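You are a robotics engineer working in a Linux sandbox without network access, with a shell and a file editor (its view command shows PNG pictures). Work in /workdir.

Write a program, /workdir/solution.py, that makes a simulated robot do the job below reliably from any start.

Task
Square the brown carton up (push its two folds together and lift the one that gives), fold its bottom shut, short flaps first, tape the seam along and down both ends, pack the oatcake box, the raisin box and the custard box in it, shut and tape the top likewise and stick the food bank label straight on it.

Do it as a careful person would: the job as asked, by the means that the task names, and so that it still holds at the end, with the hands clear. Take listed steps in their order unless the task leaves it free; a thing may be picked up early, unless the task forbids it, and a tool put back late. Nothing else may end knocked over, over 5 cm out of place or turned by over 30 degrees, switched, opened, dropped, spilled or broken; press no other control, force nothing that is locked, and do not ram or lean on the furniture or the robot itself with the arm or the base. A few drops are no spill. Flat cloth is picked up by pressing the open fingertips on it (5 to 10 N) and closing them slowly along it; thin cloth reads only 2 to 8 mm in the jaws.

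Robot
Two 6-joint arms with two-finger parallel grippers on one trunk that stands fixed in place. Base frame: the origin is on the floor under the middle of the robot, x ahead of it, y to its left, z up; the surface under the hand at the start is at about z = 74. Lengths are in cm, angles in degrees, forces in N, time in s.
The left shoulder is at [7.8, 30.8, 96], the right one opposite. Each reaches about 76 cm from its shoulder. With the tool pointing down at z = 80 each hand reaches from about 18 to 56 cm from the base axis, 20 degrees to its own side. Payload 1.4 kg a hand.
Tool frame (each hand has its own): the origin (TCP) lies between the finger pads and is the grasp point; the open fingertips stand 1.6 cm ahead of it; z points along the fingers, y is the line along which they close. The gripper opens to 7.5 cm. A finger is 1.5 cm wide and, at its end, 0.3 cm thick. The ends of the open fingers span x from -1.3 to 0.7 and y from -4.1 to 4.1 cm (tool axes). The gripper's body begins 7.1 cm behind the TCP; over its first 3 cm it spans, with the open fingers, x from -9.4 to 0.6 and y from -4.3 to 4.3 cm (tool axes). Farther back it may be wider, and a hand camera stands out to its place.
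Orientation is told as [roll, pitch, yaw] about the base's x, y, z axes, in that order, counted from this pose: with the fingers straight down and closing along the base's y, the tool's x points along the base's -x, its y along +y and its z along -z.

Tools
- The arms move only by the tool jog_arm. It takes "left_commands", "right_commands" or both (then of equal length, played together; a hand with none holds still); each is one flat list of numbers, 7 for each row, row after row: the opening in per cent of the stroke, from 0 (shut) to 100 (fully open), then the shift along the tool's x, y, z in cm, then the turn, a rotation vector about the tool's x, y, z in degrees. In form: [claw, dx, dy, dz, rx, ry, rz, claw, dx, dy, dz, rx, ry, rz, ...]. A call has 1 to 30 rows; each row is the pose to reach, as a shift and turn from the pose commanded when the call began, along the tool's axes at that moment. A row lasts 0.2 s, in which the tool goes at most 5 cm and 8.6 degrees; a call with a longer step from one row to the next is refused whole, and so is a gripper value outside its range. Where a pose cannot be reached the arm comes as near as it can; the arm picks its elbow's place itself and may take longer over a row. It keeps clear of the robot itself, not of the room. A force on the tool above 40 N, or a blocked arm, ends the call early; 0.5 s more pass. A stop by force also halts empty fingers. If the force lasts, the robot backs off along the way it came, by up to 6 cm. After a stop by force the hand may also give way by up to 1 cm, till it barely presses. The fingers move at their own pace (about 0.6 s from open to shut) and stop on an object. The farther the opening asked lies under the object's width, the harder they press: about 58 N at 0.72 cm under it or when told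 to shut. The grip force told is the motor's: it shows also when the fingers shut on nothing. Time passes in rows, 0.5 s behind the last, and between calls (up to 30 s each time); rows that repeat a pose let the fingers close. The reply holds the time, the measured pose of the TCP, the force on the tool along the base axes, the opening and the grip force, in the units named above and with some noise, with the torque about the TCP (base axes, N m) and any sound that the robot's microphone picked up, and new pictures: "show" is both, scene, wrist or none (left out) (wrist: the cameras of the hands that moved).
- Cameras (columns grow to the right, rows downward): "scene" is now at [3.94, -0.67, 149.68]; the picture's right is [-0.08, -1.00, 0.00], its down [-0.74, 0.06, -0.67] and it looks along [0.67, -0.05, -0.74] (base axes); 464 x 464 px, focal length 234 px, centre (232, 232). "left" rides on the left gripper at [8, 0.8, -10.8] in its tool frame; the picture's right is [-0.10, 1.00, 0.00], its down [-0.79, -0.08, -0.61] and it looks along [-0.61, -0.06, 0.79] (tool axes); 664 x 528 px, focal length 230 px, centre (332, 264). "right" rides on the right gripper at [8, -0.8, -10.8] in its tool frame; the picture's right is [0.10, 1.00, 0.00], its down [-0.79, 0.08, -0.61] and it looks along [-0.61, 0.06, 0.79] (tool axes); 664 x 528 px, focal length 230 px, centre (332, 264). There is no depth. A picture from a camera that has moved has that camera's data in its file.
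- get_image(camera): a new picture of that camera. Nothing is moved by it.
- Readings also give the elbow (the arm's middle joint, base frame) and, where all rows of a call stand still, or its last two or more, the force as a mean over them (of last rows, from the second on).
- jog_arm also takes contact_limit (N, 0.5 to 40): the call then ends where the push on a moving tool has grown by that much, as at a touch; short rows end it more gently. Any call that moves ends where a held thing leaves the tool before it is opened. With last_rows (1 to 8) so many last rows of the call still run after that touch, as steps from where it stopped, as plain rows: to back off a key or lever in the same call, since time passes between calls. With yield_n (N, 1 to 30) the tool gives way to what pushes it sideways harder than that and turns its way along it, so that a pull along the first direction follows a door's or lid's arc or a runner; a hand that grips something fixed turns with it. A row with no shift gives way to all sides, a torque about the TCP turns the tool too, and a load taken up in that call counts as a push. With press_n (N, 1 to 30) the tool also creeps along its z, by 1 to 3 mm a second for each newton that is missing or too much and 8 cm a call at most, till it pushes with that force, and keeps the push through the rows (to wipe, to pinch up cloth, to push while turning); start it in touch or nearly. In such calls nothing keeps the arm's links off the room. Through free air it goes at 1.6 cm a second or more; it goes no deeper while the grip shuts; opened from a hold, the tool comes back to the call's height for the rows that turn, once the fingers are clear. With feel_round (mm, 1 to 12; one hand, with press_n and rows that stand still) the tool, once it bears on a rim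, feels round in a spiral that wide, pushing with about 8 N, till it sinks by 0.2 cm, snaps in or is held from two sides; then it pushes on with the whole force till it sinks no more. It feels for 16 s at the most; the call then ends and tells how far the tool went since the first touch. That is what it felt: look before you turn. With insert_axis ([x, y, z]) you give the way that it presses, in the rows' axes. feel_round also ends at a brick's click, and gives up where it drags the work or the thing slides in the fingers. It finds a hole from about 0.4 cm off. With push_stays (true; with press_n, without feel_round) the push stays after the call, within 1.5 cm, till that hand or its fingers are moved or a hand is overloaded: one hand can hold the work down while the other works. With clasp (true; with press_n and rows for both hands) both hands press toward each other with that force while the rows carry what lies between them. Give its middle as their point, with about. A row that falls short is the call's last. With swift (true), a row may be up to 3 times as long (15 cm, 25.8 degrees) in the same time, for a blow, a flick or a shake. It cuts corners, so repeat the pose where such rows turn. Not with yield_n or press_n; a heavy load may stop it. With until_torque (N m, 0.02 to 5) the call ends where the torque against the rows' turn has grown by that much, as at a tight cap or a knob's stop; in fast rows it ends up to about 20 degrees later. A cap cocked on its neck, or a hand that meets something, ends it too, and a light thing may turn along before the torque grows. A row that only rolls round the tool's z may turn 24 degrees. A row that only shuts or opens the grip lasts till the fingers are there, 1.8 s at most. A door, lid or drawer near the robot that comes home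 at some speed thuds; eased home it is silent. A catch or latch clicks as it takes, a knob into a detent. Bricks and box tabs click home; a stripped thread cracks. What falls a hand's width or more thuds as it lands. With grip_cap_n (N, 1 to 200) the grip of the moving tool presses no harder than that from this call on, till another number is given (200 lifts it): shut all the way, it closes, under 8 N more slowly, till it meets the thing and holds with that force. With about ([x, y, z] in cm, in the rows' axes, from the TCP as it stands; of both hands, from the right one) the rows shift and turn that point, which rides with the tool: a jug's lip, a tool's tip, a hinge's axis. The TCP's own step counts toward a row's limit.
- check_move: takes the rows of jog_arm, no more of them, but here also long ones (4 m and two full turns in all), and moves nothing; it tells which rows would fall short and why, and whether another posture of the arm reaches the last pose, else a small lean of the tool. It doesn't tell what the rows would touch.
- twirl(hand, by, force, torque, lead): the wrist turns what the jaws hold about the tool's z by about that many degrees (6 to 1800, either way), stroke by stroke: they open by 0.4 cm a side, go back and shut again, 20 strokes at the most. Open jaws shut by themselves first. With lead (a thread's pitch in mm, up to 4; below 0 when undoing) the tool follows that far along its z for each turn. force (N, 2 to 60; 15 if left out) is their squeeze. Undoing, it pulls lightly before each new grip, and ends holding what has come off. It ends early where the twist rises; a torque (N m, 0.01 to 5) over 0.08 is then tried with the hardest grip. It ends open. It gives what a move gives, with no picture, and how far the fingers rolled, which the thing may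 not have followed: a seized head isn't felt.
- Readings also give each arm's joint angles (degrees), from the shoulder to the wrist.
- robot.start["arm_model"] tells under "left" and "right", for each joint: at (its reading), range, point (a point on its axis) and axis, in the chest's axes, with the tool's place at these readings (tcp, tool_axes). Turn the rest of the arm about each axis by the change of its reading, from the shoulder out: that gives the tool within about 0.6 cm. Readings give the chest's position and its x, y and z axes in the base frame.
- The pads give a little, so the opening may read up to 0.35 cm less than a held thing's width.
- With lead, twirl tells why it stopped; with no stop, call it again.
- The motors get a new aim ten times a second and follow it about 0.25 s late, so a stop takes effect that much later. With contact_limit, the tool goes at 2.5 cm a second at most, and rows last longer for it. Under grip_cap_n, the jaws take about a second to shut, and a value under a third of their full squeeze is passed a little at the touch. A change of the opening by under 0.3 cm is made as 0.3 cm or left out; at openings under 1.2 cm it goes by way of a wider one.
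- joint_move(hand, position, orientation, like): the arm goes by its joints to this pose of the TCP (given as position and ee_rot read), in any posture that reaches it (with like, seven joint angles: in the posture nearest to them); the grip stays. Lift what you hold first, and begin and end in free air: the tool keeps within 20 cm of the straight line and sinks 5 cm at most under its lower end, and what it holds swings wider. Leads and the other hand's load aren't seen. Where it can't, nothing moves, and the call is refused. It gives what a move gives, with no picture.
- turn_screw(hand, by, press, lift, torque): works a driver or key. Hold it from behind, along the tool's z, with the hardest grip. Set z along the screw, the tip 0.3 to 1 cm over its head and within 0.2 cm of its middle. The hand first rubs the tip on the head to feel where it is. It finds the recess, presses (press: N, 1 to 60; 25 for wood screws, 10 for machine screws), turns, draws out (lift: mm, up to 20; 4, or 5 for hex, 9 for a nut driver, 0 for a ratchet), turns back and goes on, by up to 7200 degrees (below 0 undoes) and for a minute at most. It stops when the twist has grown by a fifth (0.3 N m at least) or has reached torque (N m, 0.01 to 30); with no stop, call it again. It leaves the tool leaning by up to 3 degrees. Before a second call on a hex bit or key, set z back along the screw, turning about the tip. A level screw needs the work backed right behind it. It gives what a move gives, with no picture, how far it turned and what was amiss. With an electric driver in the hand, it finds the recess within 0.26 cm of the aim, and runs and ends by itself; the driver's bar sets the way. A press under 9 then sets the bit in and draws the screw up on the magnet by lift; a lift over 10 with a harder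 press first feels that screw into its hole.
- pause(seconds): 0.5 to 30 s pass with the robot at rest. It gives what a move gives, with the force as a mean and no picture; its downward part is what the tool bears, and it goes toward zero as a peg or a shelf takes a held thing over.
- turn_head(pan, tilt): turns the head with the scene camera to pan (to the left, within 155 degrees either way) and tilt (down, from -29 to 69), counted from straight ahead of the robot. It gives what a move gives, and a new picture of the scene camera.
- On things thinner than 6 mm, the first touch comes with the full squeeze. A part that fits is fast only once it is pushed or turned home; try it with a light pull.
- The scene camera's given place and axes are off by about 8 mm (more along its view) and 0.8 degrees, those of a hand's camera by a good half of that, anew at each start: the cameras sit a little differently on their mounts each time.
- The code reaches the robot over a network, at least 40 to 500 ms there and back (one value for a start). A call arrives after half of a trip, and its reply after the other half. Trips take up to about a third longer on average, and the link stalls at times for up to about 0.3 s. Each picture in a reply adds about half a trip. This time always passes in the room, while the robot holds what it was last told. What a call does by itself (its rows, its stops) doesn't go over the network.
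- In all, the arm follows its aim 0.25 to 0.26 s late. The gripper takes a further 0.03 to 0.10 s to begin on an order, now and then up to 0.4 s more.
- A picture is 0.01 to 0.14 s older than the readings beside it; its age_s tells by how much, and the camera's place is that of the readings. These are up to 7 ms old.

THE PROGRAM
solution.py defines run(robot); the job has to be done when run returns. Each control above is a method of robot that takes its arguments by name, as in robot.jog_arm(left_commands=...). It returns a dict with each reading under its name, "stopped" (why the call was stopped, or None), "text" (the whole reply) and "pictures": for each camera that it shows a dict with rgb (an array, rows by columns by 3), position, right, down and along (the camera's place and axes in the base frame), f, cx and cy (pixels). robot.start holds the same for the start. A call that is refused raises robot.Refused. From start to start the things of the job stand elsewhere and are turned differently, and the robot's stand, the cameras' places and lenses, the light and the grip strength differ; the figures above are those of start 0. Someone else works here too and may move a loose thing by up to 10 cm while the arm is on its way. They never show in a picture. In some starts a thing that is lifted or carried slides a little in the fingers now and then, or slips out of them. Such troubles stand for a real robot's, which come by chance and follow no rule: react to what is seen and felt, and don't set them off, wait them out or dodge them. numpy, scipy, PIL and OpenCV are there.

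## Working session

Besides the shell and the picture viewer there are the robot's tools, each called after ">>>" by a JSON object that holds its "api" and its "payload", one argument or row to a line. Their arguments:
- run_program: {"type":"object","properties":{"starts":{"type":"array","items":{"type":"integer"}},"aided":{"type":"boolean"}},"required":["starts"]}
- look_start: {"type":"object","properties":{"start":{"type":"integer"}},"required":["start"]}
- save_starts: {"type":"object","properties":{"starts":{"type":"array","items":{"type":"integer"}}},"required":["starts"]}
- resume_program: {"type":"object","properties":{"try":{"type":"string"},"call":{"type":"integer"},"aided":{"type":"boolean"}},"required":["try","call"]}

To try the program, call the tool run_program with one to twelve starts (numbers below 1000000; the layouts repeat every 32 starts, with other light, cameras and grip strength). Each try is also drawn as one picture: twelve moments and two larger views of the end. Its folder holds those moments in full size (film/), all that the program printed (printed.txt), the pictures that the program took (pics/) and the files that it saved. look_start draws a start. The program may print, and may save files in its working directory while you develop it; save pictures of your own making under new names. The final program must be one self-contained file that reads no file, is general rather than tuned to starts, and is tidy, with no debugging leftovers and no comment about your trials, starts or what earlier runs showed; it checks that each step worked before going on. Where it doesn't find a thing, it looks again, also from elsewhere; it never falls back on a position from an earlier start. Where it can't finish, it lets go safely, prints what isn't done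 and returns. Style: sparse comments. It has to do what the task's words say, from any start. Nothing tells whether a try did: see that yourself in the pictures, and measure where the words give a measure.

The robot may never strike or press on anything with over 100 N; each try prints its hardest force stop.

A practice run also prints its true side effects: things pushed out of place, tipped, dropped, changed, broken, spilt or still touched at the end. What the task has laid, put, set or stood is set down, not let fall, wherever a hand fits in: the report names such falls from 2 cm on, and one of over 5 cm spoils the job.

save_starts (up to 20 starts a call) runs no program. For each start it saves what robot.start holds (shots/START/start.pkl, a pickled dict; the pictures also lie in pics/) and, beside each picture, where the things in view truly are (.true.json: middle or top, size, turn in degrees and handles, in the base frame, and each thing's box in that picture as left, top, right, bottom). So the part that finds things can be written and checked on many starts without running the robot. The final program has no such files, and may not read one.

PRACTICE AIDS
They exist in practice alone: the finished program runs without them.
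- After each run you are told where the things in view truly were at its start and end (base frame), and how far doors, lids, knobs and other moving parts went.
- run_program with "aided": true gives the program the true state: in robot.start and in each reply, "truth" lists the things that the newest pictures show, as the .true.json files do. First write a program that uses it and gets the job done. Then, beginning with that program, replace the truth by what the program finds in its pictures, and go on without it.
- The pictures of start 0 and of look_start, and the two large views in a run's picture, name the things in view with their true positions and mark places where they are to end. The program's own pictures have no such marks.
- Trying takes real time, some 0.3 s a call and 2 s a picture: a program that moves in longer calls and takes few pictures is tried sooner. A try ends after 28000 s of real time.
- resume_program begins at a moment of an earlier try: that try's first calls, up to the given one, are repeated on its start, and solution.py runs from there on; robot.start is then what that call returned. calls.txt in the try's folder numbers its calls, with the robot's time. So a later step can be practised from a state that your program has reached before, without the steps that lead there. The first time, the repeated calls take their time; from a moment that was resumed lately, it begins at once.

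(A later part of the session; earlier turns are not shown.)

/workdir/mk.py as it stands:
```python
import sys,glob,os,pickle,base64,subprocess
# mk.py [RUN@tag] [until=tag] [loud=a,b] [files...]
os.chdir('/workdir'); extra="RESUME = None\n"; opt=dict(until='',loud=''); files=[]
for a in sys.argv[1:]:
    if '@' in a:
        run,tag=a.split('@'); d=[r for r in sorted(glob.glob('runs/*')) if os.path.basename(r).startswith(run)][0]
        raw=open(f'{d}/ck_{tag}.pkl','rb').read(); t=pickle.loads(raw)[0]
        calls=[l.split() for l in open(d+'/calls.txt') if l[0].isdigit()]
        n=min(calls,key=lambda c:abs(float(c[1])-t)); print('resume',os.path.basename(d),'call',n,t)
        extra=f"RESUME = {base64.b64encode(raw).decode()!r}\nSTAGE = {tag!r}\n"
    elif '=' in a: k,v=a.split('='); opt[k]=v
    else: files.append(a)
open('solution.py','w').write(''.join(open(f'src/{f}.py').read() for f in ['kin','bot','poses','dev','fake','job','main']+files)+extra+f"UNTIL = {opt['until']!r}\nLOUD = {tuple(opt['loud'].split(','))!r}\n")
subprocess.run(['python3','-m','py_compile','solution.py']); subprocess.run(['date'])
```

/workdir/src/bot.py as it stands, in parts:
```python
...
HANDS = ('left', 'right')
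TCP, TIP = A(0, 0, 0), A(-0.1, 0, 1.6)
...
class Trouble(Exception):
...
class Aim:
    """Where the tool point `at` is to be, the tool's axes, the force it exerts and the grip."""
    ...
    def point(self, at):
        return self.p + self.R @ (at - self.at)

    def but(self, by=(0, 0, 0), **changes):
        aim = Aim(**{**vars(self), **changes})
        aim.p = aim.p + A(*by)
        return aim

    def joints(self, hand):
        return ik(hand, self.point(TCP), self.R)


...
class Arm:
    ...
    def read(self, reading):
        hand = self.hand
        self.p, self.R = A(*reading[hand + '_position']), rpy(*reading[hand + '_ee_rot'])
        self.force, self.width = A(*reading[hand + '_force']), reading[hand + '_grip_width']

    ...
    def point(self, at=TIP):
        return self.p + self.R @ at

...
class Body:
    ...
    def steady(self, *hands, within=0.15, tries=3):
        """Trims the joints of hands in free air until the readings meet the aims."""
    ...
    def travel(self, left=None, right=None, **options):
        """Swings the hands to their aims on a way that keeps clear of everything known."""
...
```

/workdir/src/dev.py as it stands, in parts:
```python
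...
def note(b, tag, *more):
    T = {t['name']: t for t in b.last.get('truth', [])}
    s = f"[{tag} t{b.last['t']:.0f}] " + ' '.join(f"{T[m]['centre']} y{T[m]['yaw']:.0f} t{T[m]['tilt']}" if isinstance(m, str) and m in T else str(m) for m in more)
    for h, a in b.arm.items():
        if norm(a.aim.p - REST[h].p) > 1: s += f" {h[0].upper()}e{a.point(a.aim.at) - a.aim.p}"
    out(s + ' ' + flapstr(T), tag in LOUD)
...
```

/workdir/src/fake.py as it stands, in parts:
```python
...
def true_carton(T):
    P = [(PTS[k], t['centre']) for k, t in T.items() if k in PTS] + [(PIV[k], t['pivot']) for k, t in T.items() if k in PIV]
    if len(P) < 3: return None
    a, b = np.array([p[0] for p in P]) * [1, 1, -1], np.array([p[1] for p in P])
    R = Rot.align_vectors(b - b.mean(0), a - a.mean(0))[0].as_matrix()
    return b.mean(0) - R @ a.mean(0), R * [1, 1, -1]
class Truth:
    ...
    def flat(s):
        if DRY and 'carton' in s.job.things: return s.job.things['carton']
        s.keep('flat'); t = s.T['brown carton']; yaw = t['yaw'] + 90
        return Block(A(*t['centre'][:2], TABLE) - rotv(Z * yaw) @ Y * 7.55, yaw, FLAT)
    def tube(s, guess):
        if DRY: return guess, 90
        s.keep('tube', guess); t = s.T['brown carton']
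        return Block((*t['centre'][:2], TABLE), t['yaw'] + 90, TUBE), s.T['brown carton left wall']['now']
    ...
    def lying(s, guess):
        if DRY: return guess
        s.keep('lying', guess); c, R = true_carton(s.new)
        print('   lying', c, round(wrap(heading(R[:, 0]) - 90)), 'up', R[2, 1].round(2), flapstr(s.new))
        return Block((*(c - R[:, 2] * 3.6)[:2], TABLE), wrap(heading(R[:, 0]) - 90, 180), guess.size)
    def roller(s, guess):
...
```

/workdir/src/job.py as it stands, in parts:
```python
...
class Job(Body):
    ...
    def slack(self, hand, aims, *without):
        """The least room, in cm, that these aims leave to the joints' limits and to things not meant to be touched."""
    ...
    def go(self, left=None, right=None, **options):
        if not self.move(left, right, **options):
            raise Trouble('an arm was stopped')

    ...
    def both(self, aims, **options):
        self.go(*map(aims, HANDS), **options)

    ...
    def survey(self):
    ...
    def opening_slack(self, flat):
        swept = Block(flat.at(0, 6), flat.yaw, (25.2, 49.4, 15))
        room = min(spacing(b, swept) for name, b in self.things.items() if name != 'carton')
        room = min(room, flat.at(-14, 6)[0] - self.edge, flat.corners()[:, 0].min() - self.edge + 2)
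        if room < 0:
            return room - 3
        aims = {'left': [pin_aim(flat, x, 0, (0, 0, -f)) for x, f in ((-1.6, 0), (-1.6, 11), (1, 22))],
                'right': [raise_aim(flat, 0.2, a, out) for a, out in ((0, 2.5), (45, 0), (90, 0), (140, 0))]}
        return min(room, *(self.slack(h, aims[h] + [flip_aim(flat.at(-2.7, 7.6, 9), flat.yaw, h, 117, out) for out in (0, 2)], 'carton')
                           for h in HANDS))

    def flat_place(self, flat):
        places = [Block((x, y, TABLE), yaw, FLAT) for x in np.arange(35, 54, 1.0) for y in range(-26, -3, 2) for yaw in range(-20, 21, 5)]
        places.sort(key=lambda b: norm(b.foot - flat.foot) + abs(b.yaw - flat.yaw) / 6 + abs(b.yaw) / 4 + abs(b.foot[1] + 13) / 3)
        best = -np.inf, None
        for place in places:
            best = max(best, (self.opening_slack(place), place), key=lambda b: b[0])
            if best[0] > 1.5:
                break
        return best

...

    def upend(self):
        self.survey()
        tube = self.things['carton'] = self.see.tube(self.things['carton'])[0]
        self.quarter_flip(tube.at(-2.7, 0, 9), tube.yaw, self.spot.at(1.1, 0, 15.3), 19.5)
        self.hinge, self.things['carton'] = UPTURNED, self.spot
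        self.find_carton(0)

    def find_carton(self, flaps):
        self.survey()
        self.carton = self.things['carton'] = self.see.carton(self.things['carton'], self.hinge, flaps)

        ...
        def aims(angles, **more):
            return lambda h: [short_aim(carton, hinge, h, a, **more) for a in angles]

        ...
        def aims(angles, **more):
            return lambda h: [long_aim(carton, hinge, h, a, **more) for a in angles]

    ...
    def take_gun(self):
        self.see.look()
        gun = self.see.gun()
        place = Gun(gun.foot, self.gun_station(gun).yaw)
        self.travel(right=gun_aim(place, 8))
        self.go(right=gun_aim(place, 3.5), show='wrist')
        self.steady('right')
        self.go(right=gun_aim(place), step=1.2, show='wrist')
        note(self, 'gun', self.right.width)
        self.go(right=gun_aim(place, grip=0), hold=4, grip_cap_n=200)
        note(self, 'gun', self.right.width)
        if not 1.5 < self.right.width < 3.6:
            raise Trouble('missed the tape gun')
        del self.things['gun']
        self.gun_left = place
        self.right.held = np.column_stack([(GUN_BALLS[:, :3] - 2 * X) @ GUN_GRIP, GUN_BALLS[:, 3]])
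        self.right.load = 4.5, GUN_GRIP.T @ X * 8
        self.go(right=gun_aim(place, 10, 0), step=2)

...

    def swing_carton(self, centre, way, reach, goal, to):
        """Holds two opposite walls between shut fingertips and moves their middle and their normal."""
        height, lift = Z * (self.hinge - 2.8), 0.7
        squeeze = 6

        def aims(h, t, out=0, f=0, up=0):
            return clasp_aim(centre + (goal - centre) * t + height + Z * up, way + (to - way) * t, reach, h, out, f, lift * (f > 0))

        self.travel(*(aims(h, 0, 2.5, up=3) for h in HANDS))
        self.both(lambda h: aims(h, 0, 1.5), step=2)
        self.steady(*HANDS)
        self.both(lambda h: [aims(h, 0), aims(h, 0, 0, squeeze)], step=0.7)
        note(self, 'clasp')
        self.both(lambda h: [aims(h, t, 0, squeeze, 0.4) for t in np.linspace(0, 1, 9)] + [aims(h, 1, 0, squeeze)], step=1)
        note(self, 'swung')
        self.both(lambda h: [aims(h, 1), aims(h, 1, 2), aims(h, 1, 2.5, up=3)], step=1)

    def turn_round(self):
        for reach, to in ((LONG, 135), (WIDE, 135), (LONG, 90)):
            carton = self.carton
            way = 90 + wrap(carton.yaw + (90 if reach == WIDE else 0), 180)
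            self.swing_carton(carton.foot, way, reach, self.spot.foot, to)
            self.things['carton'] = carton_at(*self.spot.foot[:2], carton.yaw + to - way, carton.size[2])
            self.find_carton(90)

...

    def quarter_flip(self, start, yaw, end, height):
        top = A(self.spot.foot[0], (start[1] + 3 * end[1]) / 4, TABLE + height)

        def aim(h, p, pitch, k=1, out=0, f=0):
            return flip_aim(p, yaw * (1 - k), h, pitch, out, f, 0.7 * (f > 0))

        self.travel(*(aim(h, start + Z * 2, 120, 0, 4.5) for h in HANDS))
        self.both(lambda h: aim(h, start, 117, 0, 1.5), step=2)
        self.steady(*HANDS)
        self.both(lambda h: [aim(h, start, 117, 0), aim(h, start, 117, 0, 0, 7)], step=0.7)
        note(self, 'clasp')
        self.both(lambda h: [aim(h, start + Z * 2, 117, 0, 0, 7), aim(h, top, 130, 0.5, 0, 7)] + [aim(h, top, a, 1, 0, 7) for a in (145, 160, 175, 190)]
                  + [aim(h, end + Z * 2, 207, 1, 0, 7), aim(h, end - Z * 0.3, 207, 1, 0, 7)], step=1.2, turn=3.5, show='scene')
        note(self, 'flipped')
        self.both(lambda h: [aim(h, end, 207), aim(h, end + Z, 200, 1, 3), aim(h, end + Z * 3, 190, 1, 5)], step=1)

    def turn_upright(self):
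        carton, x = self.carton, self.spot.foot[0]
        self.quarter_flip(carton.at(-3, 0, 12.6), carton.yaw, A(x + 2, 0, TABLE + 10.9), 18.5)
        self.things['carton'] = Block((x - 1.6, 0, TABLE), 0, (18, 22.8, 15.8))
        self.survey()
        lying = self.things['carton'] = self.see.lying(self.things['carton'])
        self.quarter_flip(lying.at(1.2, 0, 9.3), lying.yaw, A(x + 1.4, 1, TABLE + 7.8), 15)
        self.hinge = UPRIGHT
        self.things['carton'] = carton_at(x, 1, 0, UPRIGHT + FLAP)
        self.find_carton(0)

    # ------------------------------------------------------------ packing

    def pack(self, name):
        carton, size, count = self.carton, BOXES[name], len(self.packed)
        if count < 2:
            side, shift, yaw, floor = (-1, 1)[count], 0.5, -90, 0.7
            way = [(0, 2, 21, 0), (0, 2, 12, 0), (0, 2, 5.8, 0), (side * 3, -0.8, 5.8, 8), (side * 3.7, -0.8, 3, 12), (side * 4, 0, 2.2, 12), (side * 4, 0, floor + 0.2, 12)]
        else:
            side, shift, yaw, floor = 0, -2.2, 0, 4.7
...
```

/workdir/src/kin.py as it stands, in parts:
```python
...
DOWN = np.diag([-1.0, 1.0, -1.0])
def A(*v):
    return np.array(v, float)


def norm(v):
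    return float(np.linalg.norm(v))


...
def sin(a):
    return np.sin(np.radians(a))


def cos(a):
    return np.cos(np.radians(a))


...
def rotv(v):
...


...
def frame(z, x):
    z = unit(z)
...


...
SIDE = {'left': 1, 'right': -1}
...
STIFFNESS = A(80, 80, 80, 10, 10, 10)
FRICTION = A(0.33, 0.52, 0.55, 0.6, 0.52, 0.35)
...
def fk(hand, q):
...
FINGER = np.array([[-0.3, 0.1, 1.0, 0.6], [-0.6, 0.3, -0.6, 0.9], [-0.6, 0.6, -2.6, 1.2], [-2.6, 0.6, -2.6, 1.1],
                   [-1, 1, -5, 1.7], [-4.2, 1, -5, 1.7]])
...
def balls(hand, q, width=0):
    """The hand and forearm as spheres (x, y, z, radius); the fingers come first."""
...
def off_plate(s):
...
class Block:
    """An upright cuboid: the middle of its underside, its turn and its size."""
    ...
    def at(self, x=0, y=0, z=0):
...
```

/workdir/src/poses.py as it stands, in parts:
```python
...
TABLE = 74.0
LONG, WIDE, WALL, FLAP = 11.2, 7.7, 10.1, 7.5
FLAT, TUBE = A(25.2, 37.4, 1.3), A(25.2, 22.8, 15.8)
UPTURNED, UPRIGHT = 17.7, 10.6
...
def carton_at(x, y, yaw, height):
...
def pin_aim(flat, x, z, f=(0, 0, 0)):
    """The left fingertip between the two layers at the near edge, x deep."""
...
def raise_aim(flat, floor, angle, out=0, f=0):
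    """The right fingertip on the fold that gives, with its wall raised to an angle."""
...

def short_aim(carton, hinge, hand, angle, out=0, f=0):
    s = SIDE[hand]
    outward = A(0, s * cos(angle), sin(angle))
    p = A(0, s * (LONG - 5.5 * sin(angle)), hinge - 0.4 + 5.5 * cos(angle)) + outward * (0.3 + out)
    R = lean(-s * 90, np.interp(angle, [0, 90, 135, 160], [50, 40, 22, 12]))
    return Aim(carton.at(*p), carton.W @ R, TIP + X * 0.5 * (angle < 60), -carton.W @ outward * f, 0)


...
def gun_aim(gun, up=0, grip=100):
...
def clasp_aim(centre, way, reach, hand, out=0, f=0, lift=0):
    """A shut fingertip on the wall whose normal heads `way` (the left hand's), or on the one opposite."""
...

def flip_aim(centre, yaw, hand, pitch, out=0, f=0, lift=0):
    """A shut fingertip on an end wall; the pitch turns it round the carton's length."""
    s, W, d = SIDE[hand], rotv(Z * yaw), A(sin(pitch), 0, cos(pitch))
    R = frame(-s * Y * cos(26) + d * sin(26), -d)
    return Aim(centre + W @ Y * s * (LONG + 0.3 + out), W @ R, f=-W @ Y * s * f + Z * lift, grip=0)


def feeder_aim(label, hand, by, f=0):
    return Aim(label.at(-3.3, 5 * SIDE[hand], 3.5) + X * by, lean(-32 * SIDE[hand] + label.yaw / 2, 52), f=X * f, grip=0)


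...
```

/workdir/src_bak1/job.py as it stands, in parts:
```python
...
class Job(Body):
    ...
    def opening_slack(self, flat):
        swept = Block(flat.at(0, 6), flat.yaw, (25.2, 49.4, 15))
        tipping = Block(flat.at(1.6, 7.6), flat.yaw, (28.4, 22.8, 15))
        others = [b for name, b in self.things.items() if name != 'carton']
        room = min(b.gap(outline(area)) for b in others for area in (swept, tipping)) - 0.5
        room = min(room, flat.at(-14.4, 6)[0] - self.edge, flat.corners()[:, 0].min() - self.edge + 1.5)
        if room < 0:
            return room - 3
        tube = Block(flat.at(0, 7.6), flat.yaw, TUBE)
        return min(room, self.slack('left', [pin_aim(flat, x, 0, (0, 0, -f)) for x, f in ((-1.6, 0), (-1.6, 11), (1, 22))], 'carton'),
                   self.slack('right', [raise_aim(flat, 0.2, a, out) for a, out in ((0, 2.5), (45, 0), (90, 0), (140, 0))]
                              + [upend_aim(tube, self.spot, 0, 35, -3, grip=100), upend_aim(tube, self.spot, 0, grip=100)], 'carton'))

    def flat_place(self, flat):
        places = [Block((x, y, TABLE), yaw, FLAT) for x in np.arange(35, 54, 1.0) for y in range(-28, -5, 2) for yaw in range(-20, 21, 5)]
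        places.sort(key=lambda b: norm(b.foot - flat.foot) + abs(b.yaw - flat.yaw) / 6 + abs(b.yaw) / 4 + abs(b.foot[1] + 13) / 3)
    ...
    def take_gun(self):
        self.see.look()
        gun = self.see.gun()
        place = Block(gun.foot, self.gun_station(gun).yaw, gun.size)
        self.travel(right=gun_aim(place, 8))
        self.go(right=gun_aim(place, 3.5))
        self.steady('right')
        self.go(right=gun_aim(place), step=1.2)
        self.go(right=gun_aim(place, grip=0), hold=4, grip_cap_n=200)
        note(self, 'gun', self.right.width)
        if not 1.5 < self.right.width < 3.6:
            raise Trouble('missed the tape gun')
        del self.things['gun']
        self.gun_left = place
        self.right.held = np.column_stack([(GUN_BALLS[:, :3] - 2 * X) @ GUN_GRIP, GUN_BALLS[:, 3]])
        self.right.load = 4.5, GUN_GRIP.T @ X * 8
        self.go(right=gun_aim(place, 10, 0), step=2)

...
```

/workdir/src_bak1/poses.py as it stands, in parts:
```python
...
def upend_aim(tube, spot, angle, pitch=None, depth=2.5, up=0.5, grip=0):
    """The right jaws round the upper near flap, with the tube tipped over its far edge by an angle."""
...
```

>>> {"api": "resume_program", "payload": {
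  "try": "060_start27",
  "call": 67,
  "aided": true
}}

```text
start 27: the program crashed; ended at 160 s after 11 calls; force stops 0; side effects: none; picture: runs/061_start27/film.png
truly, at the start (base frame, cm): brown carton middle [43.8, -4.0, 74.2], turned -91.0 degrees; oatcake box middle [36.5, 20.0, 76.0], turned -87.0 degrees; brown carton inside top [39.3, -3.9, 81.8], turned -91.0 degrees; raisin box middle [46.7, 25.9, 75.8], turned 72.0 degrees; custard box middle [58.1, 17.8, 76.1], turned 4.0 degrees; food bank label middle [69.0, 10.0, 81.5], turned -90.0 degrees; brown carton front bottom flap middle [34.9, -3.8, 74.2], turned to 0.0 degrees (shut 90.0, open 0.0); brown carton left bottom flap middle [35.3, -0.3, 74.8], turned to 0.0 degrees (shut 90.0, open 0.0); brown carton back bottom flap middle [34.7, -18.8, 75.1], turned to 0.0 degrees (shut 90.0, open 0.0); brown carton left wall middle [43.8, -0.4, 74.8], turned to 2.0 degrees (shut 90.0, open 0.0); brown carton back wall middle [43.6, -18.9, 75.1], turned to 178.0 degrees (shut 90.0, open 0.0); brown carton front top flap middle [52.6, -4.1, 74.2], turned to 0.0 degrees (shut 90.0, open 0.0); brown carton left top flap middle [52.3, -0.5, 74.8], turned to 0.0 degrees (shut 90.0, open 0.0); brown carton back top flap middle [52.5, -19.1, 75.1], turned to 0.0 degrees (shut 90.0, open 0.0); red tape gun middle [53.4, -39.6, 76.9], turned 10.0 degrees
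truly, at the end (base frame, cm): brown carton middle [45.5, -0.9, 86.6], turned -94.0 degrees; oatcake box middle [40.2, 38.5, 76.0], turned -89.0 degrees; brown carton inside top [53.1, -1.4, 91.1], turned -94.0 degrees; raisin box middle [31.3, 40.6, 75.8], turned 91.0 degrees; custard box middle [52.2, 42.6, 76.1], turned 0.0 degrees; food bank label middle [69.0, 10.0, 81.5], turned -90.0 degrees
truly, parts that move: brown carton front bottom flap turns from 90 (shut) to 0 (open) degrees: 0 at the start, -2.7 to 0 on the way, -0 at the end; brown carton left bottom flap turns from 90 (shut) to 0 (open) degrees: 0 at the start, 0 to 1.1 on the way, 1.1 at the end; brown carton back bottom flap turns from 90 (shut) to 0 (open) degrees: 0 at the start, -1.3 to 0 on the way, -1.2 at the end; brown carton left wall turns from 90 (shut) to 0 (open) degrees: 2 at the start, 2 to 135 on the way, 90.4 at the end; brown carton back wall turns from 90 (shut) to 0 (open) degrees: 178 at the start, 45 to 178 on the way, 89.6 at the end; brown carton front top flap turns from 90 (shut) to 0 (open) degrees: 0 at the start, 0 to 1.3 on the way, 1.2 at the end; brown carton left top flap turns from 90 (shut) to 0 (open) degrees: 0 at the start, 0 to 0 on the way, -0 at the end; brown carton back top flap turns from 90 (shut) to 0 (open) degrees: 0 at the start, 0 to 1.1 on the way, 1.1 at the end
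[flipped t153] Le[-0.1 -0.9 0.8] Re[-0.2 1.2 0.9] lw=90
Traceback (most recent call last):
  File "solution.py", line 1157, in run
    try: getattr(b, f)(*args)
         ~~~~~~~~~~~~~^^^^^^^
  File "solution.py", line 868, in upend
    self.find_carton(0)
    ~~~~~~~~~~~~~~~~^^^
  File "solution.py", line 872, in find_carton
    self.carton = self.things['carton'] = self.see.carton(self.things['carton'], self.hinge, flaps)
                                          ~~~~~~~~~~~~~~~^^^^^^^^^^^^^^^^^^^^^^^^^^^^^^^^^^^^^^^^^^
  File "solution.py", line 604, in carton
    s.keep('carton', guess, hinge, flaps); c, R = true_carton(s.new)
                                           ^^^^
TypeError: cannot unpack non-iterable NoneType object
```

```bash
cd /workdir && ls runs/061*/pics runs/061*/film; cat runs/061*/full.txt; python3 v.py L 4 'film/0[4-9]:150,100,450,330' 'film/1:150,100,450,330'
```

```text
runs/061_start27/film:
00_0s.png
01_11s.png
02_32s.png
03_43s.png
04_54s.png
05_73s.png
06_88s.png
07_108s.png
08_129s.png
09_137s.png
10_153s.png
11_160s.png

runs/061_start27/pics:
090_scene.json
090_scene.png
096_scene.json
096_scene.png
097_scene.json
097_scene.png
100_scene.json
100_scene.png
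[clasp t144] Le[-0.1 -0.3 0. ] Re[-0.4 0.4 0.1] lw=89
[flipped t153] Le[-0.1 -0.9 0.8] Re[-0.2 1.2 0.9] lw=90
(1200, 460)
```

View /workdir/tmp/m.png

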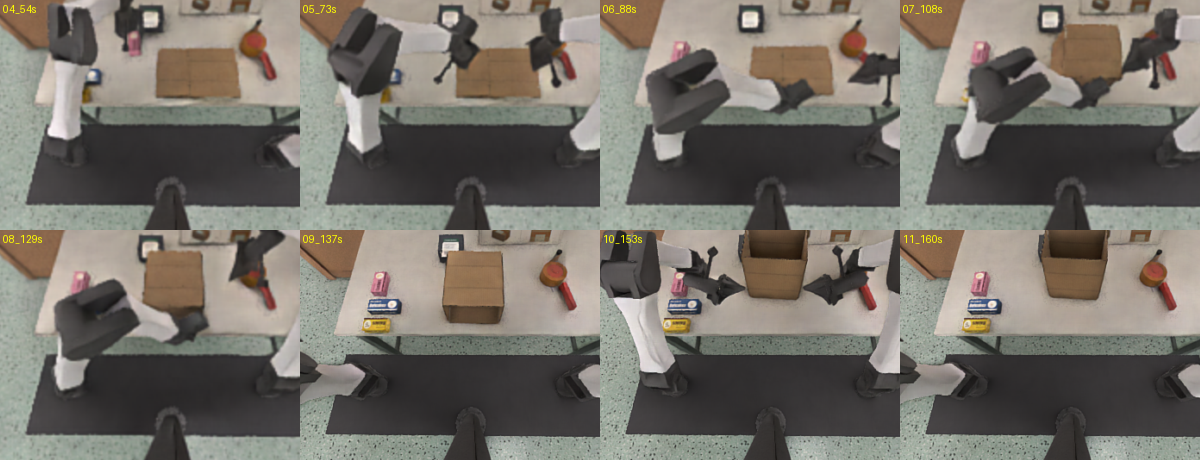

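```bash
cd /workdir && python3 - <<'E'
j=open('src/job.py').read()
a=j.index('    def swing_carton'); b=j.index('    def turn_round')
j=j[:a]+'''    def clasp(self, aim):
        """Brings both fingertips onto opposite walls; returns how far out of their aims they bear."""
        self.travel(*(aim(h, 3.5, 0).but(Z * 2.5) for h in HANDS))
        self.both(lambda h: aim(h, 1.5, 0), step=2)
        self.steady(*HANDS)
        self.both(lambda h: [aim(h, 0, 0), aim(h, -0.3, 6)], step=0.7)
        out = np.mean([(self.arm[h].point() - aim(h, 0, 0).p) @ (aim(h, 1, 0).p - aim(h, 0, 0).p) for h in HANDS])
        note(self, 'clasp', round(out, 2))
        return out

    def swing_carton(self, centre, way, reach, goal, to):
        """Holds two opposite walls between shut fingertips and moves their middle and their normal."""
        def aim(h, out, f, t=0, up=0):
            return clasp_aim(centre + (goal - centre) * t + Z * (self.hinge - 2.8 + up), way + (to - way) * t, reach, h, out, f, 0.7 * (f > 0))

        out = self.clasp(aim)
        self.both(lambda h: [aim(h, out, 8)] + [aim(h, out, 8, t, 0.4) for t in np.linspace(0, 1, 9)] + [aim(h, out, 8, 1)], step=1)
        note(self, 'swung')
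        self.both(lambda h: [aim(h, out, 0, 1), aim(h, 2, 0, 1), aim(h, 2.5, 0, 1, 3)], step=1)

'''+j[b:]
a=j.index('    def quarter_flip'); b=j.index('    def turn_upright')
j=j[:a]+'''    def quarter_flip(self, start, yaw, end, height):
        """Lifts the carton by its end walls and sets it down with its near side up."""
        top = A(self.spot.foot[0], (start[1] + 3 * end[1]) / 4, TABLE + height)

        def aim(h, out, f, p=start, pitch=117, k=0):
            return flip_aim(p, yaw * (1 - k), h, pitch, out, f, 0.7 * (f > 0))

        out = self.clasp(aim)
        way = [(start, 117, 0), (start + Z * 2, 117, 0), (top, 130, 0.5), *((top, a, 1) for a in (145, 160, 175, 190)), (end + Z * 2, 207, 1), (end - Z * 0.4, 207, 1)]
        for w in way:
            self.both(lambda h: aim(h, out, 11, *w), step=1.2, turn=3.5, show='scene')
            note(self, 'flipped', w[1])
        self.both(lambda h: [aim(h, out, 0, end, 207, 1), aim(h, 3, 0, end + Z, 200, 1), aim(h, 5, 0, end + Z * 3, 190, 1)], step=1)

'''+j[b:]
open('src/job.py','w').write(j)
f=open('src/fake.py').read()
f=f.replace("""    if len(P) < 3: return None
""","""    if len(P) < 4 and 'brown carton' in T and 'brown carton inside' in T:
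        c, t = A(*T['brown carton']['centre']), A(*T['brown carton inside']['top']); u = A(cos(T['brown carton']['yaw']), sin(T['brown carton']['yaw']), 0)
        d = t - c; d -= u * (d @ u); best = None
        for s in (1, -1):
            R = Rot.align_vectors([u * s, d], [[1, 0, 0], [0, 7.6, 4.5]])[0].as_matrix()
            score = max(abs(R[2, 1]), abs(R[2, 2]))
            if best is None or score > best[0]: best = score, R
        R = best[1]; return c + R[:, 1] * 7.7, R * [1, 1, -1]
    if len(P) < 3: return None
""")
open('src/fake.py','w').write(f)
E
python3 mk.py 060@square until=tape1 loud=clasp,flipped,short,held,gun,wall,up,top;  python3 dry.py 27 v
```

```text
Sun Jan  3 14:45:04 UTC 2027
resume 060_start27 call ['67', '129.9', 's', 'jog_arm'] 129.9
27 end tape1 302.6 cpu 2 [39. -1.] []
```

>>> {"api": "resume_program", "payload": {
  "try": "060_start27",
  "call": 67,
  "aided": true
}}

```text
start 27: the program ran to its end; ended at 336 s after 97 calls; force stops 0; side effects: none; picture: runs/062_start27/film.png
truly, at the start (base frame, cm): brown carton middle [43.8, -4.0, 74.2], turned -91.0 degrees; oatcake box middle [36.5, 20.0, 76.0], turned -87.0 degrees; brown carton inside top [39.3, -3.9, 81.8], turned -91.0 degrees; raisin box middle [46.7, 25.9, 75.8], turned 72.0 degrees; custard box middle [58.1, 17.8, 76.1], turned 4.0 degrees; food bank label middle [69.0, 10.0, 81.5], turned -90.0 degrees; brown carton front bottom flap middle [34.9, -3.8, 74.2], turned to 0.0 degrees (shut 90.0, open 0.0); brown carton left bottom flap middle [35.3, -0.3, 74.8], turned to 0.0 degrees (shut 90.0, open 0.0); brown carton back bottom flap middle [34.7, -18.8, 75.1], turned to 0.0 degrees (shut 90.0, open 0.0); brown carton left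 wall middle [43.8, -0.4, 74.8], turned to 2.0 degrees (shut 90.0, open 0.0); brown carton back wall middle [43.6, -18.9, 75.1], turned to 178.0 degrees (shut 90.0, open 0.0); brown carton front top flap middle [52.6, -4.1, 74.2], turned to 0.0 degrees (shut 90.0, open 0.0); brown carton left top flap middle [52.3, -0.5, 74.8], turned to 0.0 degrees (shut 90.0, open 0.0); brown carton back top flap middle [52.5, -19.1, 75.1], turned to 0.0 degrees (shut 90.0, open 0.0); red tape gun middle [53.4, -39.6, 76.9], turned 10.0 degrees
truly, at the end (base frame, cm): brown carton middle [60.8, -17.1, 89.1], turned 14.0 degrees; oatcake box middle [40.2, 38.5, 76.0], turned -89.0 degrees; brown carton inside top [59.6, -12.5, 81.6], turned 14.0 degrees; raisin box middle [31.3, 40.6, 75.8], turned 91.0 degrees; custard box middle [52.2, 42.6, 76.1], turned 0.0 degrees; food bank label middle [69.0, 10.0, 81.5], turned -90.0 degrees; red tape gun middle [50.6, -38.2, 76.9], turned 31.0 degrees
truly, parts that move: brown carton front bottom flap turns from 90 (shut) to 0 (open) degrees: 0 at the start, -25 to 0.1 on the way, -11.3 at the end; brown carton left bottom flap turns from 90 (shut) to 0 (open) degrees: 0 at the start, 0 to 32 on the way, 15.8 at the end; brown carton back bottom flap turns from 90 (shut) to 0 (open) degrees: 0 at the start, -15.4 to 0 on the way, -5.2 at the end; brown carton left wall turns from 90 (shut) to 0 (open) degrees: 2 at the start, 2 to 98.8 on the way, 72.3 at the end; brown carton back wall turns from 90 (shut) to 0 (open) degrees: 178 at the start, 81.2 to 178 on the way, 107.7 at the end; brown carton front top flap turns from 90 (shut) to 0 (open) degrees: 0 at the start, -1.9 to 9.2 on the way, 5.9 at the end; brown carton left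 top flap turns from 90 (shut) to 0 (open) degrees: 0 at the start, 0 to 0 on the way, 0 at the end; brown carton back top flap turns from 90 (shut) to 0 (open) degrees: 0 at the start, -0.3 to 1.4 on the way, 1.4 at the end
[clasp t145] -0.34 Le[-0.1 -0.  0. ] Re[-0.3 0.1 -0. ] 
[flipped t146] 117 Le[0. -0.1 0. ] Re[-0.4 0.2 0.1] 
[flipped t147] 117 Le[-0.1 -0. -0.4] Re[-0.4 0.2 -0.1] 
[flipped t149] 130 Le[0.2 0. -0.4] Re[-0.7 0.2 0.3] lw=99
[flipped t151] 145 Le[-1.2 -1.7 0.8] Re[-1.4 1.7 1.1] lw=97
[flipped t152] 160 Le[-1.1 -1.7 1.1] Re[-1.2 1.7 1.2] lw=96
[flipped t154] 175 Le[-0.9 -1.7 1.2] Re[-0.9 1.6 1.1] lw=96
[flipped t156] 190 Le[-0.7 -1.7 1.4] Re[-0.7 1.7 1.2] lw=94
[flipped t158] 207 Le[-0.4 -1.7 1.4] Re[-0.4 1.8 1.1] lw=92
[flipped t159] 207 Le[-0.5 -1.8 1.3] Re[-0.4 1.9 1.1] lw=92
   carton [44.4 -0.  86.6] 146 up -1.0 
upend 165.2
[short t196] Le[7.5 -2.1 -4.1] Re[-0.1 0. -0.3] bbf=-5 fbf=-12 lbf=16 lw=64 rbf=9
   carton [ 45.2 -10.3  86.6] -38 up 1.0 rbf=33
fold1 230.1
[held t273] Le[-0.6 2.4 -9.8] bbf=-5 fbf=-9 lbf=16 lw=84
[gun t280] 7.51 Le[-0.8  2.4 -10. ] Re[-0. -0.1 -0. ] bbf=-5 fbf=-9 lbf=16 lw=84
[gun t282] 2.18 Le[-0.8  2.4 -10. ] Re[0.3 -0.4 0. ] bbf=-5 fbf=-9 lbf=16 lw=84
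   roller off [ 0.4 -0.7 -0. ]
[wall t301] [0.2 -16.3 -6.2] Le[-0.3  3.1 -10. ] Re[-3.1 -4.4 -0.7] bbf=-5 fbf=-9 lbf=18 lw=84 rbf=33
[up t305] -0.4 [0.4 -13.3  0.6] Le[-0.1  3.3 -10. ] Re[2.1 2.1 1. ] bbf=-15 fbf=-9 lbf=20 lw=64 rbf=34
[top t311] [2.5 -7.1 -0.2] Le[-0.2  3.5 -10.1] Re[-1.1 -5.5 -0.8] bbf=-10 fbf=-14 lbf=19 lw=41 rbf=15
   carton [ 60.7 -16.9  81.4] -76 up -0.03 
TROUBLE tape1 carton not standing 335.8
```

```bash
cd /workdir && ls runs/062*/pics | grep png | head -20 | tr '\n' ' '; python3 v.py L 3 '10[0-7]_scene:150,120,330,260:2.6'
```

```text
091_scene.png 097_scene.png 098_scene.png 099_scene.png 100_scene.png 101_scene.png 102_scene.png 103_scene.png 104_scene.png 105_scene.png 108_scene.png 139_scene.png 148_scene.png 157_scene.png 163_scene.png 165_right.png 168_right.png 177_scene.png 196_scene.png (1404, 728)
```

View /workdir/tmp/m.png

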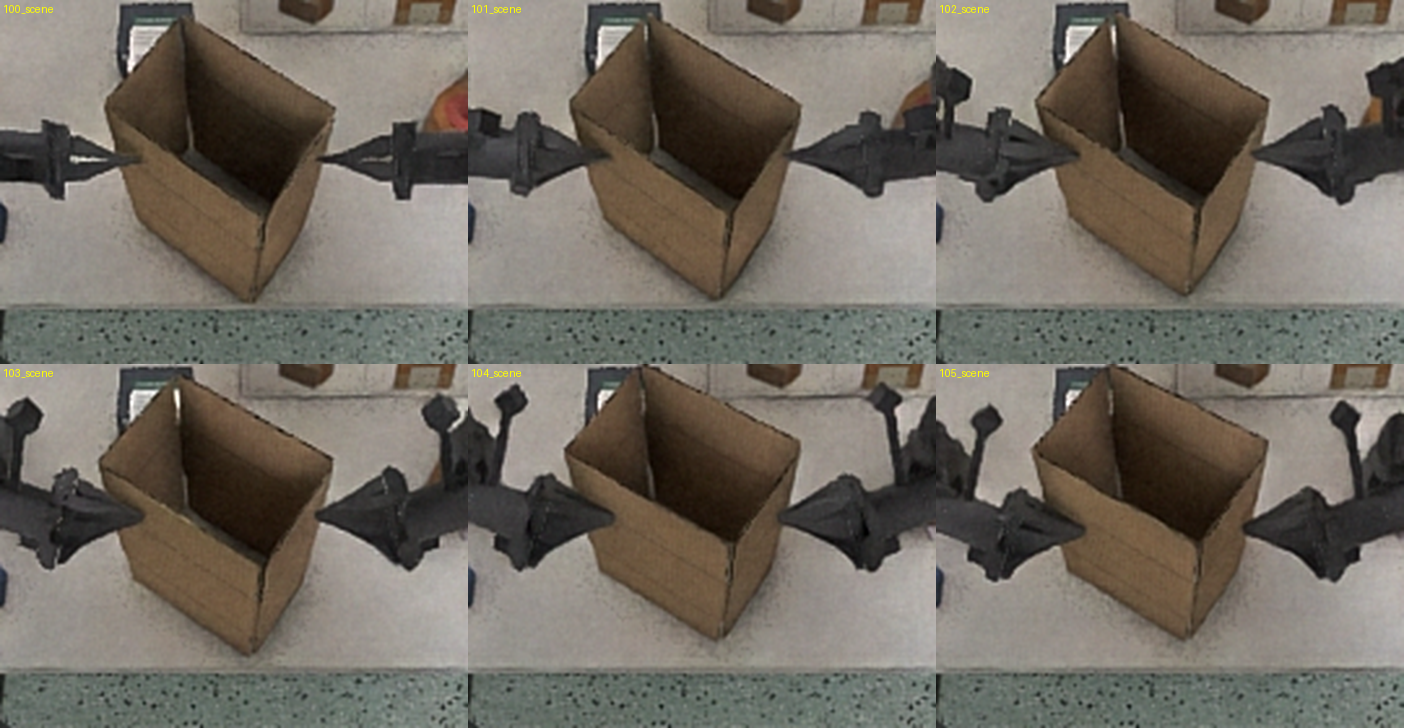

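```bash
cd /workdir && python3 v.py L 3 '09[7-9]_scene:150,120,330,260:2.6'; grep heard runs/062*/full.txt | head -3
```

```text
(1404, 364)
```

View /workdir/tmp/m.png

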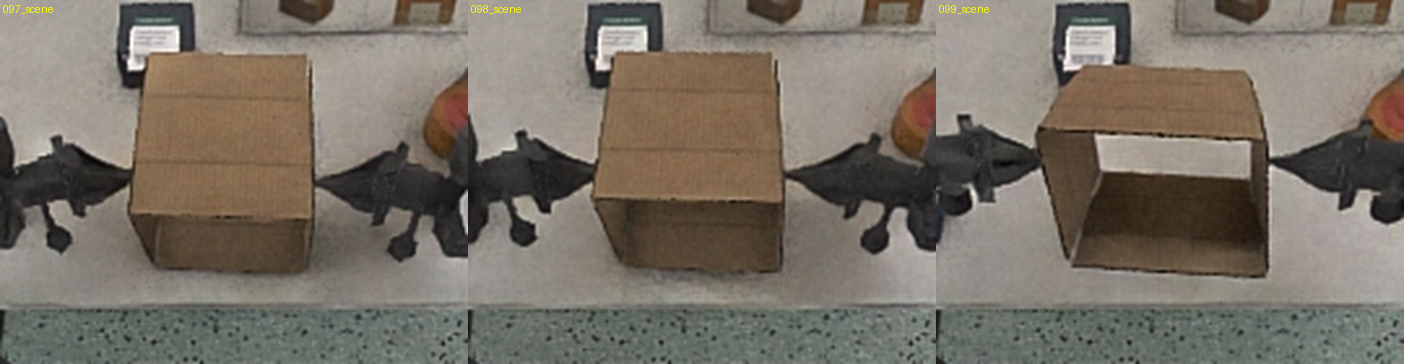

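```bash
cd /workdir && cat > tmp/t6.py <<'E'
exec(open('src/kin.py').read()+open('src/bot.py').read()+open('src/poses.py').read())
np.set_printoptions(precision=1,suppress=True,linewidth=200)
def tip(h,q): p,R=fk(h,q); return p+R@TIP
def analyse(aims):
    q=np.concatenate([aims[h].joints(h)[0] for h in HANDS]); m=min(aims[h].joints(h)[1] for h in HANDS)
    g=lambda x: norm(tip('left',x[:6])-tip('right',x[6:]))
    e=0.3; I=np.eye(12)*e; k=180/np.pi
    J=np.array([(g(q+a)-g(q-a))/2/e for a in I])*k
    H=np.array([[(g(q+a+b)-g(q+a-b)-g(q-a+b)+g(q-a-b))/4/e/e for a in I] for b in I])*k*k
    K=np.diag(np.tile(STIFFNESS,2)*100.)
    N=np.linalg.svd(J[None])[2][1:].T
    w=np.linalg.eigvals(np.linalg.solve(N.T@K@N,N.T@H@N)).real
    fr=np.abs(J)@np.radians(np.tile(FRICTION,2))
    plane=min((SIDE[h]*(balls(h,aims[h].joints(h)[0])[2:6,1]-aims[h].p[1])-FINGER[2:,3]).min() for h in HANDS), min((SIDE[h]*(balls(h,aims[h].joints(h)[0])[12:,1]-aims[h].p[1])-balls(h,aims[h].joints(h)[0])[12:,3]).min() for h in HANDS)
    ks=1/(J@np.linalg.solve(K,J))
    return f'ik {m:4.0f} Fcrit {1/w.max():5.1f} k {ks:4.1f} N/cm fric {fr*ks:3.1f} N plane {plane[0]:4.1f} {plane[1]:4.1f} plate {min(off_plate(balls(h,aims[h].joints(h)[0])) for h in HANDS):4.1f}'
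c=A(39,0,74+15)
for p in(117,145,175,207): print('flip',p,analyse({h:flip_aim(c,0,h,p) for h in HANDS}))
print('swing',analyse({h:clasp_aim(c,90,LONG,h) for h in HANDS}),'\n     ',analyse({h:clasp_aim(c,135,LONG,h) for h in HANDS}),'\n     ',analyse({h:clasp_aim(c,45,WIDE,h) for h in HANDS}))
for c in(A(33,0,86),A(39,0,92)):
  for side in(32,40,50):
    for pitch in(0,25,50):
        print(c,side,pitch,analyse({h:Aim(c+Y*SIDE[h]*11.4,rotv(-Y*pitch)@rotv(-X*side*SIDE[h])@DOWN) for h in HANDS}))
E
python3 tmp/t6.py
```

```text
flip 117 ik   24 Fcrit  17.7 k  3.3 N/cm fric 1.5 N plane  2.8  6.2 plate 10.8
flip 145 ik   24 Fcrit  19.1 k  3.3 N/cm fric 1.5 N plane  2.8  6.2 plate 16.1
flip 175 ik   24 Fcrit  17.4 k  3.3 N/cm fric 1.5 N plane  2.8  6.2 plate 18.7
flip 207 ik   24 Fcrit  16.4 k  3.3 N/cm fric 1.5 N plane  2.8  6.2 plate 17.5
swing ik   56 Fcrit  11.9 k  1.1 N/cm fric 1.2 N plane -0.9 -2.6 plate 18.1 
      ik   42 Fcrit  19.4 k  0.8 N/cm fric 1.0 N plane -0.9 -2.6 plate 10.6 
      ik   49 Fcrit  13.0 k  0.8 N/cm fric 1.0 N plane -0.9 -2.6 plate 12.8
[33.  0. 86.] 32 0 ik   52 Fcrit  14.7 k  1.4 N/cm fric 1.4 N plane  0.5  0.8 plate 11.3
[33.  0. 86.] 32 25 ik   35 Fcrit  11.6 k  1.3 N/cm fric 1.4 N plane  0.5  0.8 plate  5.2
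[33.  0. 86.] 32 50 ik   13 Fcrit   9.8 k  1.3 N/cm fric 1.5 N plane  0.5  0.8 plate  1.0
[33.  0. 86.] 40 0 ik   49 Fcrit  15.8 k  1.7 N/cm fric 1.5 N plane  1.0  2.0 plate 10.5
[33.  0. 86.] 40 25 ik   33 Fcrit  12.4 k  1.7 N/cm fric 1.5 N plane  1.0  2.0 plate  4.8
[33.  0. 86.] 40 50 ik   12 Fcrit  10.6 k  1.6 N/cm fric 1.6 N plane  1.0  2.0 plate  1.8
[33.  0. 86.] 50 0 ik   39 Fcrit  17.9 k  2.2 N/cm fric 1.6 N plane  1.6  3.5 plate  9.4
[33.  0. 86.] 50 25 ik   31 Fcrit  14.3 k  2.2 N/cm fric 1.7 N plane  1.6  3.5 plate  4.5
[33.  0. 86.] 50 50 ik   13 Fcrit  12.4 k  2.1 N/cm fric 1.7 N plane  1.6  3.5 plate  3.1
[39.  0. 92.] 32 0 ik   32 Fcrit  16.1 k  1.3 N/cm fric 1.2 N plane  0.5  0.8 plate 19.8
[39.  0. 92.] 32 25 ik   56 Fcrit  12.3 k  1.3 N/cm fric 1.3 N plane  0.5  0.8 plate 13.7
[39.  0. 92.] 32 50 ik   32 Fcrit  10.0 k  1.2 N/cm fric 1.3 N plane  0.5  0.8 plate  8.6
[39.  0. 92.] 40 0 ik   36 Fcrit  17.4 k  1.5 N/cm fric 1.3 N plane  1.0  2.0 plate 19.0
[39.  0. 92.] 40 25 ik   54 Fcrit  13.4 k  1.5 N/cm fric 1.3 N plane  1.0  2.0 plate 13.3
[39.  0. 92.] 40 50 ik   31 Fcrit  11.0 k  1.4 N/cm fric 1.3 N plane  1.0  2.0 plate  9.0
[39.  0. 92.] 50 0 ik   39 Fcrit  20.0 k  1.9 N/cm fric 1.4 N plane  1.6  3.5 plate 17.8
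[39.  0. 92.] 50 25 ik   42 Fcrit  15.6 k  1.8 N/cm fric 1.4 N plane  1.6  3.5 plate 12.8
[39.  0. 92.] 50 50 ik   32 Fcrit  12.9 k  1.8 N/cm fric 1.4 N plane  1.6  3.5 plate  9.7
```

```bash
cd /workdir && python3 - <<'E'
p=open('src/poses.py').read()
p=p.replace('''def short_aim(''','''def upend_aim(lying, spot, angle, pitch=None, depth=2.5, up=0.5, grip=0):
    """The right jaws round the upper near flap, with the carton tipped over its far edge by an angle."""
    k, length = np.interp(angle, [10, 55], [0, 1]), lying.size[0]
    W, pitch = rotv(Z * (lying.yaw * (1 - k) + spot.yaw * k)), pitch or np.clip(angle, 27, 84)
    edge = lying.at(length / 2) * (1 - k) + spot.at(-WIDE) * k
    R = rotv(Y * pitch) @ frame(A(cos(30), sin(30), 0), A(sin(30), -cos(30), 0))
    return Aim(edge + W @ rotv(Y * angle) @ A(depth - length, -1.5, 15.4) + Z * up, W @ R, TCP, grip=grip)


def short_aim(''')
a=p.index('def flip_aim'); b=p.index('def feeder_aim')
p=p[:a]+'''def topple_aim(carton, edge, hand, angle, out=0, f=0):
    """A shut fingertip as a pivot on an end wall, with the carton tipped over its far edge by an angle."""
    s, k = SIDE[hand], np.interp(angle, [0, 40], [0, 1])
    W = rotv(Z * carton.yaw * (1 - k))
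    p = carton.at(WIDE) * (1 - k) + edge * k + W @ rotv(Y * angle) @ A(-12.3, s * (LONG + 0.4 + out), 12)
    return Aim(p, W @ rotv(-Y * 12) @ rotv(-X * 42 * s) @ DOWN, f=-W @ Y * s * f, grip=0)


'''+p[b:]
p=p.replace("FLAT, TUBE = A(25.2, 37.4, 1.3), A(25.2, 22.8, 15.8)","FLAT, TUBE, LYING = A(25.2, 37.4, 1.3), A(25.2, 22.8, 15.8), A(17.9, 22.8, 15.8)")
open('src/poses.py','w').write(p)
j=open('src/job.py').read()
a=j.index("        aims = {'left': [pin_aim"); b=j.index('    def flat_place')
j=j[:a]+'''        tube = Block(flat.at(0, 7.6), flat.yaw, TUBE)
        left = [pin_aim(flat, x, 0, (0, 0, -f)) for x, f in ((-1.6, 0), (-1.6, 11), (1, 22))]
        right = [raise_aim(flat, 0.2, a, out) for a, out in ((0, 2.5), (45, 0), (90, 0), (140, 0))]
        right += [upend_aim(tube, self.spot, 0, *more, grip=100) for more in ((45, -2.5), (27, 2.5, 0))]
        return min(room, self.slack('left', left, 'carton'), self.slack('right', right, 'carton'))

'''+j[b:]
a=j.index('    def upend'); b=j.index('    def find_carton')
j=j[:a]+'''    def stand_up(self, lying, hinge):
        """Takes the lying carton by its upper near flap and stands it on the spot."""
        def aim(angle, *more, **changes):
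            return upend_aim(lying, self.spot, angle, *more, **changes)

        self.travel(right=aim(0, 50, -3, grip=100).but((0, -3, 2)))
        self.go(right=[aim(0, 45, -2.5, 0, 100), aim(0, up=0, grip=100)], step=2)
        self.go(right=[aim(0, up=0, grip=45), aim(10, grip=32), aim(20, grip=20)], step=1.5)
        self.go(right=aim(20), hold=4, grip_cap_n=20)
        note(self, 'pinched', self.right.width)
        self.go(right=[aim(a) for a in range(27, 91, 9)], step=2, turn=3)
        note(self, 'stood')
        self.go(right=[aim(90, up=-0.2), aim(90, up=-0.2, grip=50)], step=1, hold=2)
        self.go(right=[aim(90, 70, -2.5, grip=70), aim(90, 55, -3.5, grip=70).but((-2, -5, 0))], step=1.5)
        self.hinge, self.things['carton'] = hinge, carton_at(*self.spot.foot[:2], 0, hinge + FLAP)
        self.find_carton(0)

    def upend(self):
        self.survey()
        self.things['carton'] = self.see.tube(self.things['carton'])[0]
        self.stand_up(self.things['carton'], UPTURNED)

'''+j[b:]
a=j.index('    def quarter_flip'); b=j.index('    # ------------------------------------------------------------ packing')
j=j[:a]+'''    def topple(self):
        """Lets the shut carton down on its far side, pivoting between two fingertips."""
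        carton, edge = self.carton, self.spot.at(-6)

        def aim(h, out, f, angle=0):
            return topple_aim(carton, edge, h, angle, out, f)

        out = self.clasp(aim)
        for a in (0, 20, 40, 55, 70, 90):
            self.both(lambda h: [aim(h, out, 6, b) for b in (max(a - 10, 0), a)], step=1, show='scene')
            note(self, 'toppled', a)
        self.both(lambda h: [aim(h, out, 0, 90), aim(h, 2, 0, 90), aim(h, 3.5, 0, 90).but(Z * 3)], step=1)
        self.things['carton'] = Block(edge + X * LYING[0] / 2, 0, LYING)

    def turn_upright(self):
        self.topple()
        self.survey()
        self.things['carton'] = self.see.lying(self.things['carton'])
        self.stand_up(self.things['carton'], UPRIGHT)

'''+j[b:]
j=j.replace("[aim(h, 0, 0), aim(h, -0.3, 6)]","[aim(h, 0, 0), aim(h, -0.3, 4)]").replace("aim(h, out, 8","aim(h, out, 5.5")
j=j.replace(", show='wrist')\n        note(self, 'gun', self.right.width)",")").replace("gun_aim(place, 3.5), show='wrist')","gun_aim(place, 3.5))")
open('src/job.py','w').write(j)
f=open('src/fake.py').read()
f=f.replace("        return Block((*(c - R[:, 2] * 3.6)[:2]","        if abs(R[2, 1]) < 0.95: raise Trouble('carton not lying')\n        return Block((*(c - X * 3.6)[:2]")
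open('src/fake.py','w').write(f)
E
python3 mk.py until=flip; python3 dry.py 27,1,17,25,26,2 v; python3 mk.py 060@square until=turn1 loud=clasp,pinched,stood,short,held,gun,wall,up,top,swung
```

```text
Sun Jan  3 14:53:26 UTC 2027
27 end flip 457.2 cpu 5 [39. -1.] [45.0, -8.0, 0.0, 1.7]
1 end flip 457.3 cpu 5 [43. -1.] [52.0, -18.0, 0.0, 1.5]
17 end flip 469.1 cpu 12 [37. -1.] [39.0, -8.0, 0.0, -0.6]
    pin plate l -1.2 [25. -2. 73.] [ 70.  36. 120.   7. 107. -24.]
25 end flip 467.9 cpu 11 [39. -1.] [41.0, -6.0, -5.0, 0.1]
    pin plate l -0.2 [27.  1. 73.] [ 65.  32. 130.  -4. 106. -35.]
26 end flip 454.5 cpu 4 [44. -1.] [51.0, -18.0, 0.0, 1.9]
2 end flip 466.9 cpu 13 [39. -1.] [43.0, -4.0, 10.0, 0.8]
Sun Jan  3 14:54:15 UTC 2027
resume 060_start27 call ['67', '129.9', 's', 'jog_arm'] 129.9
```

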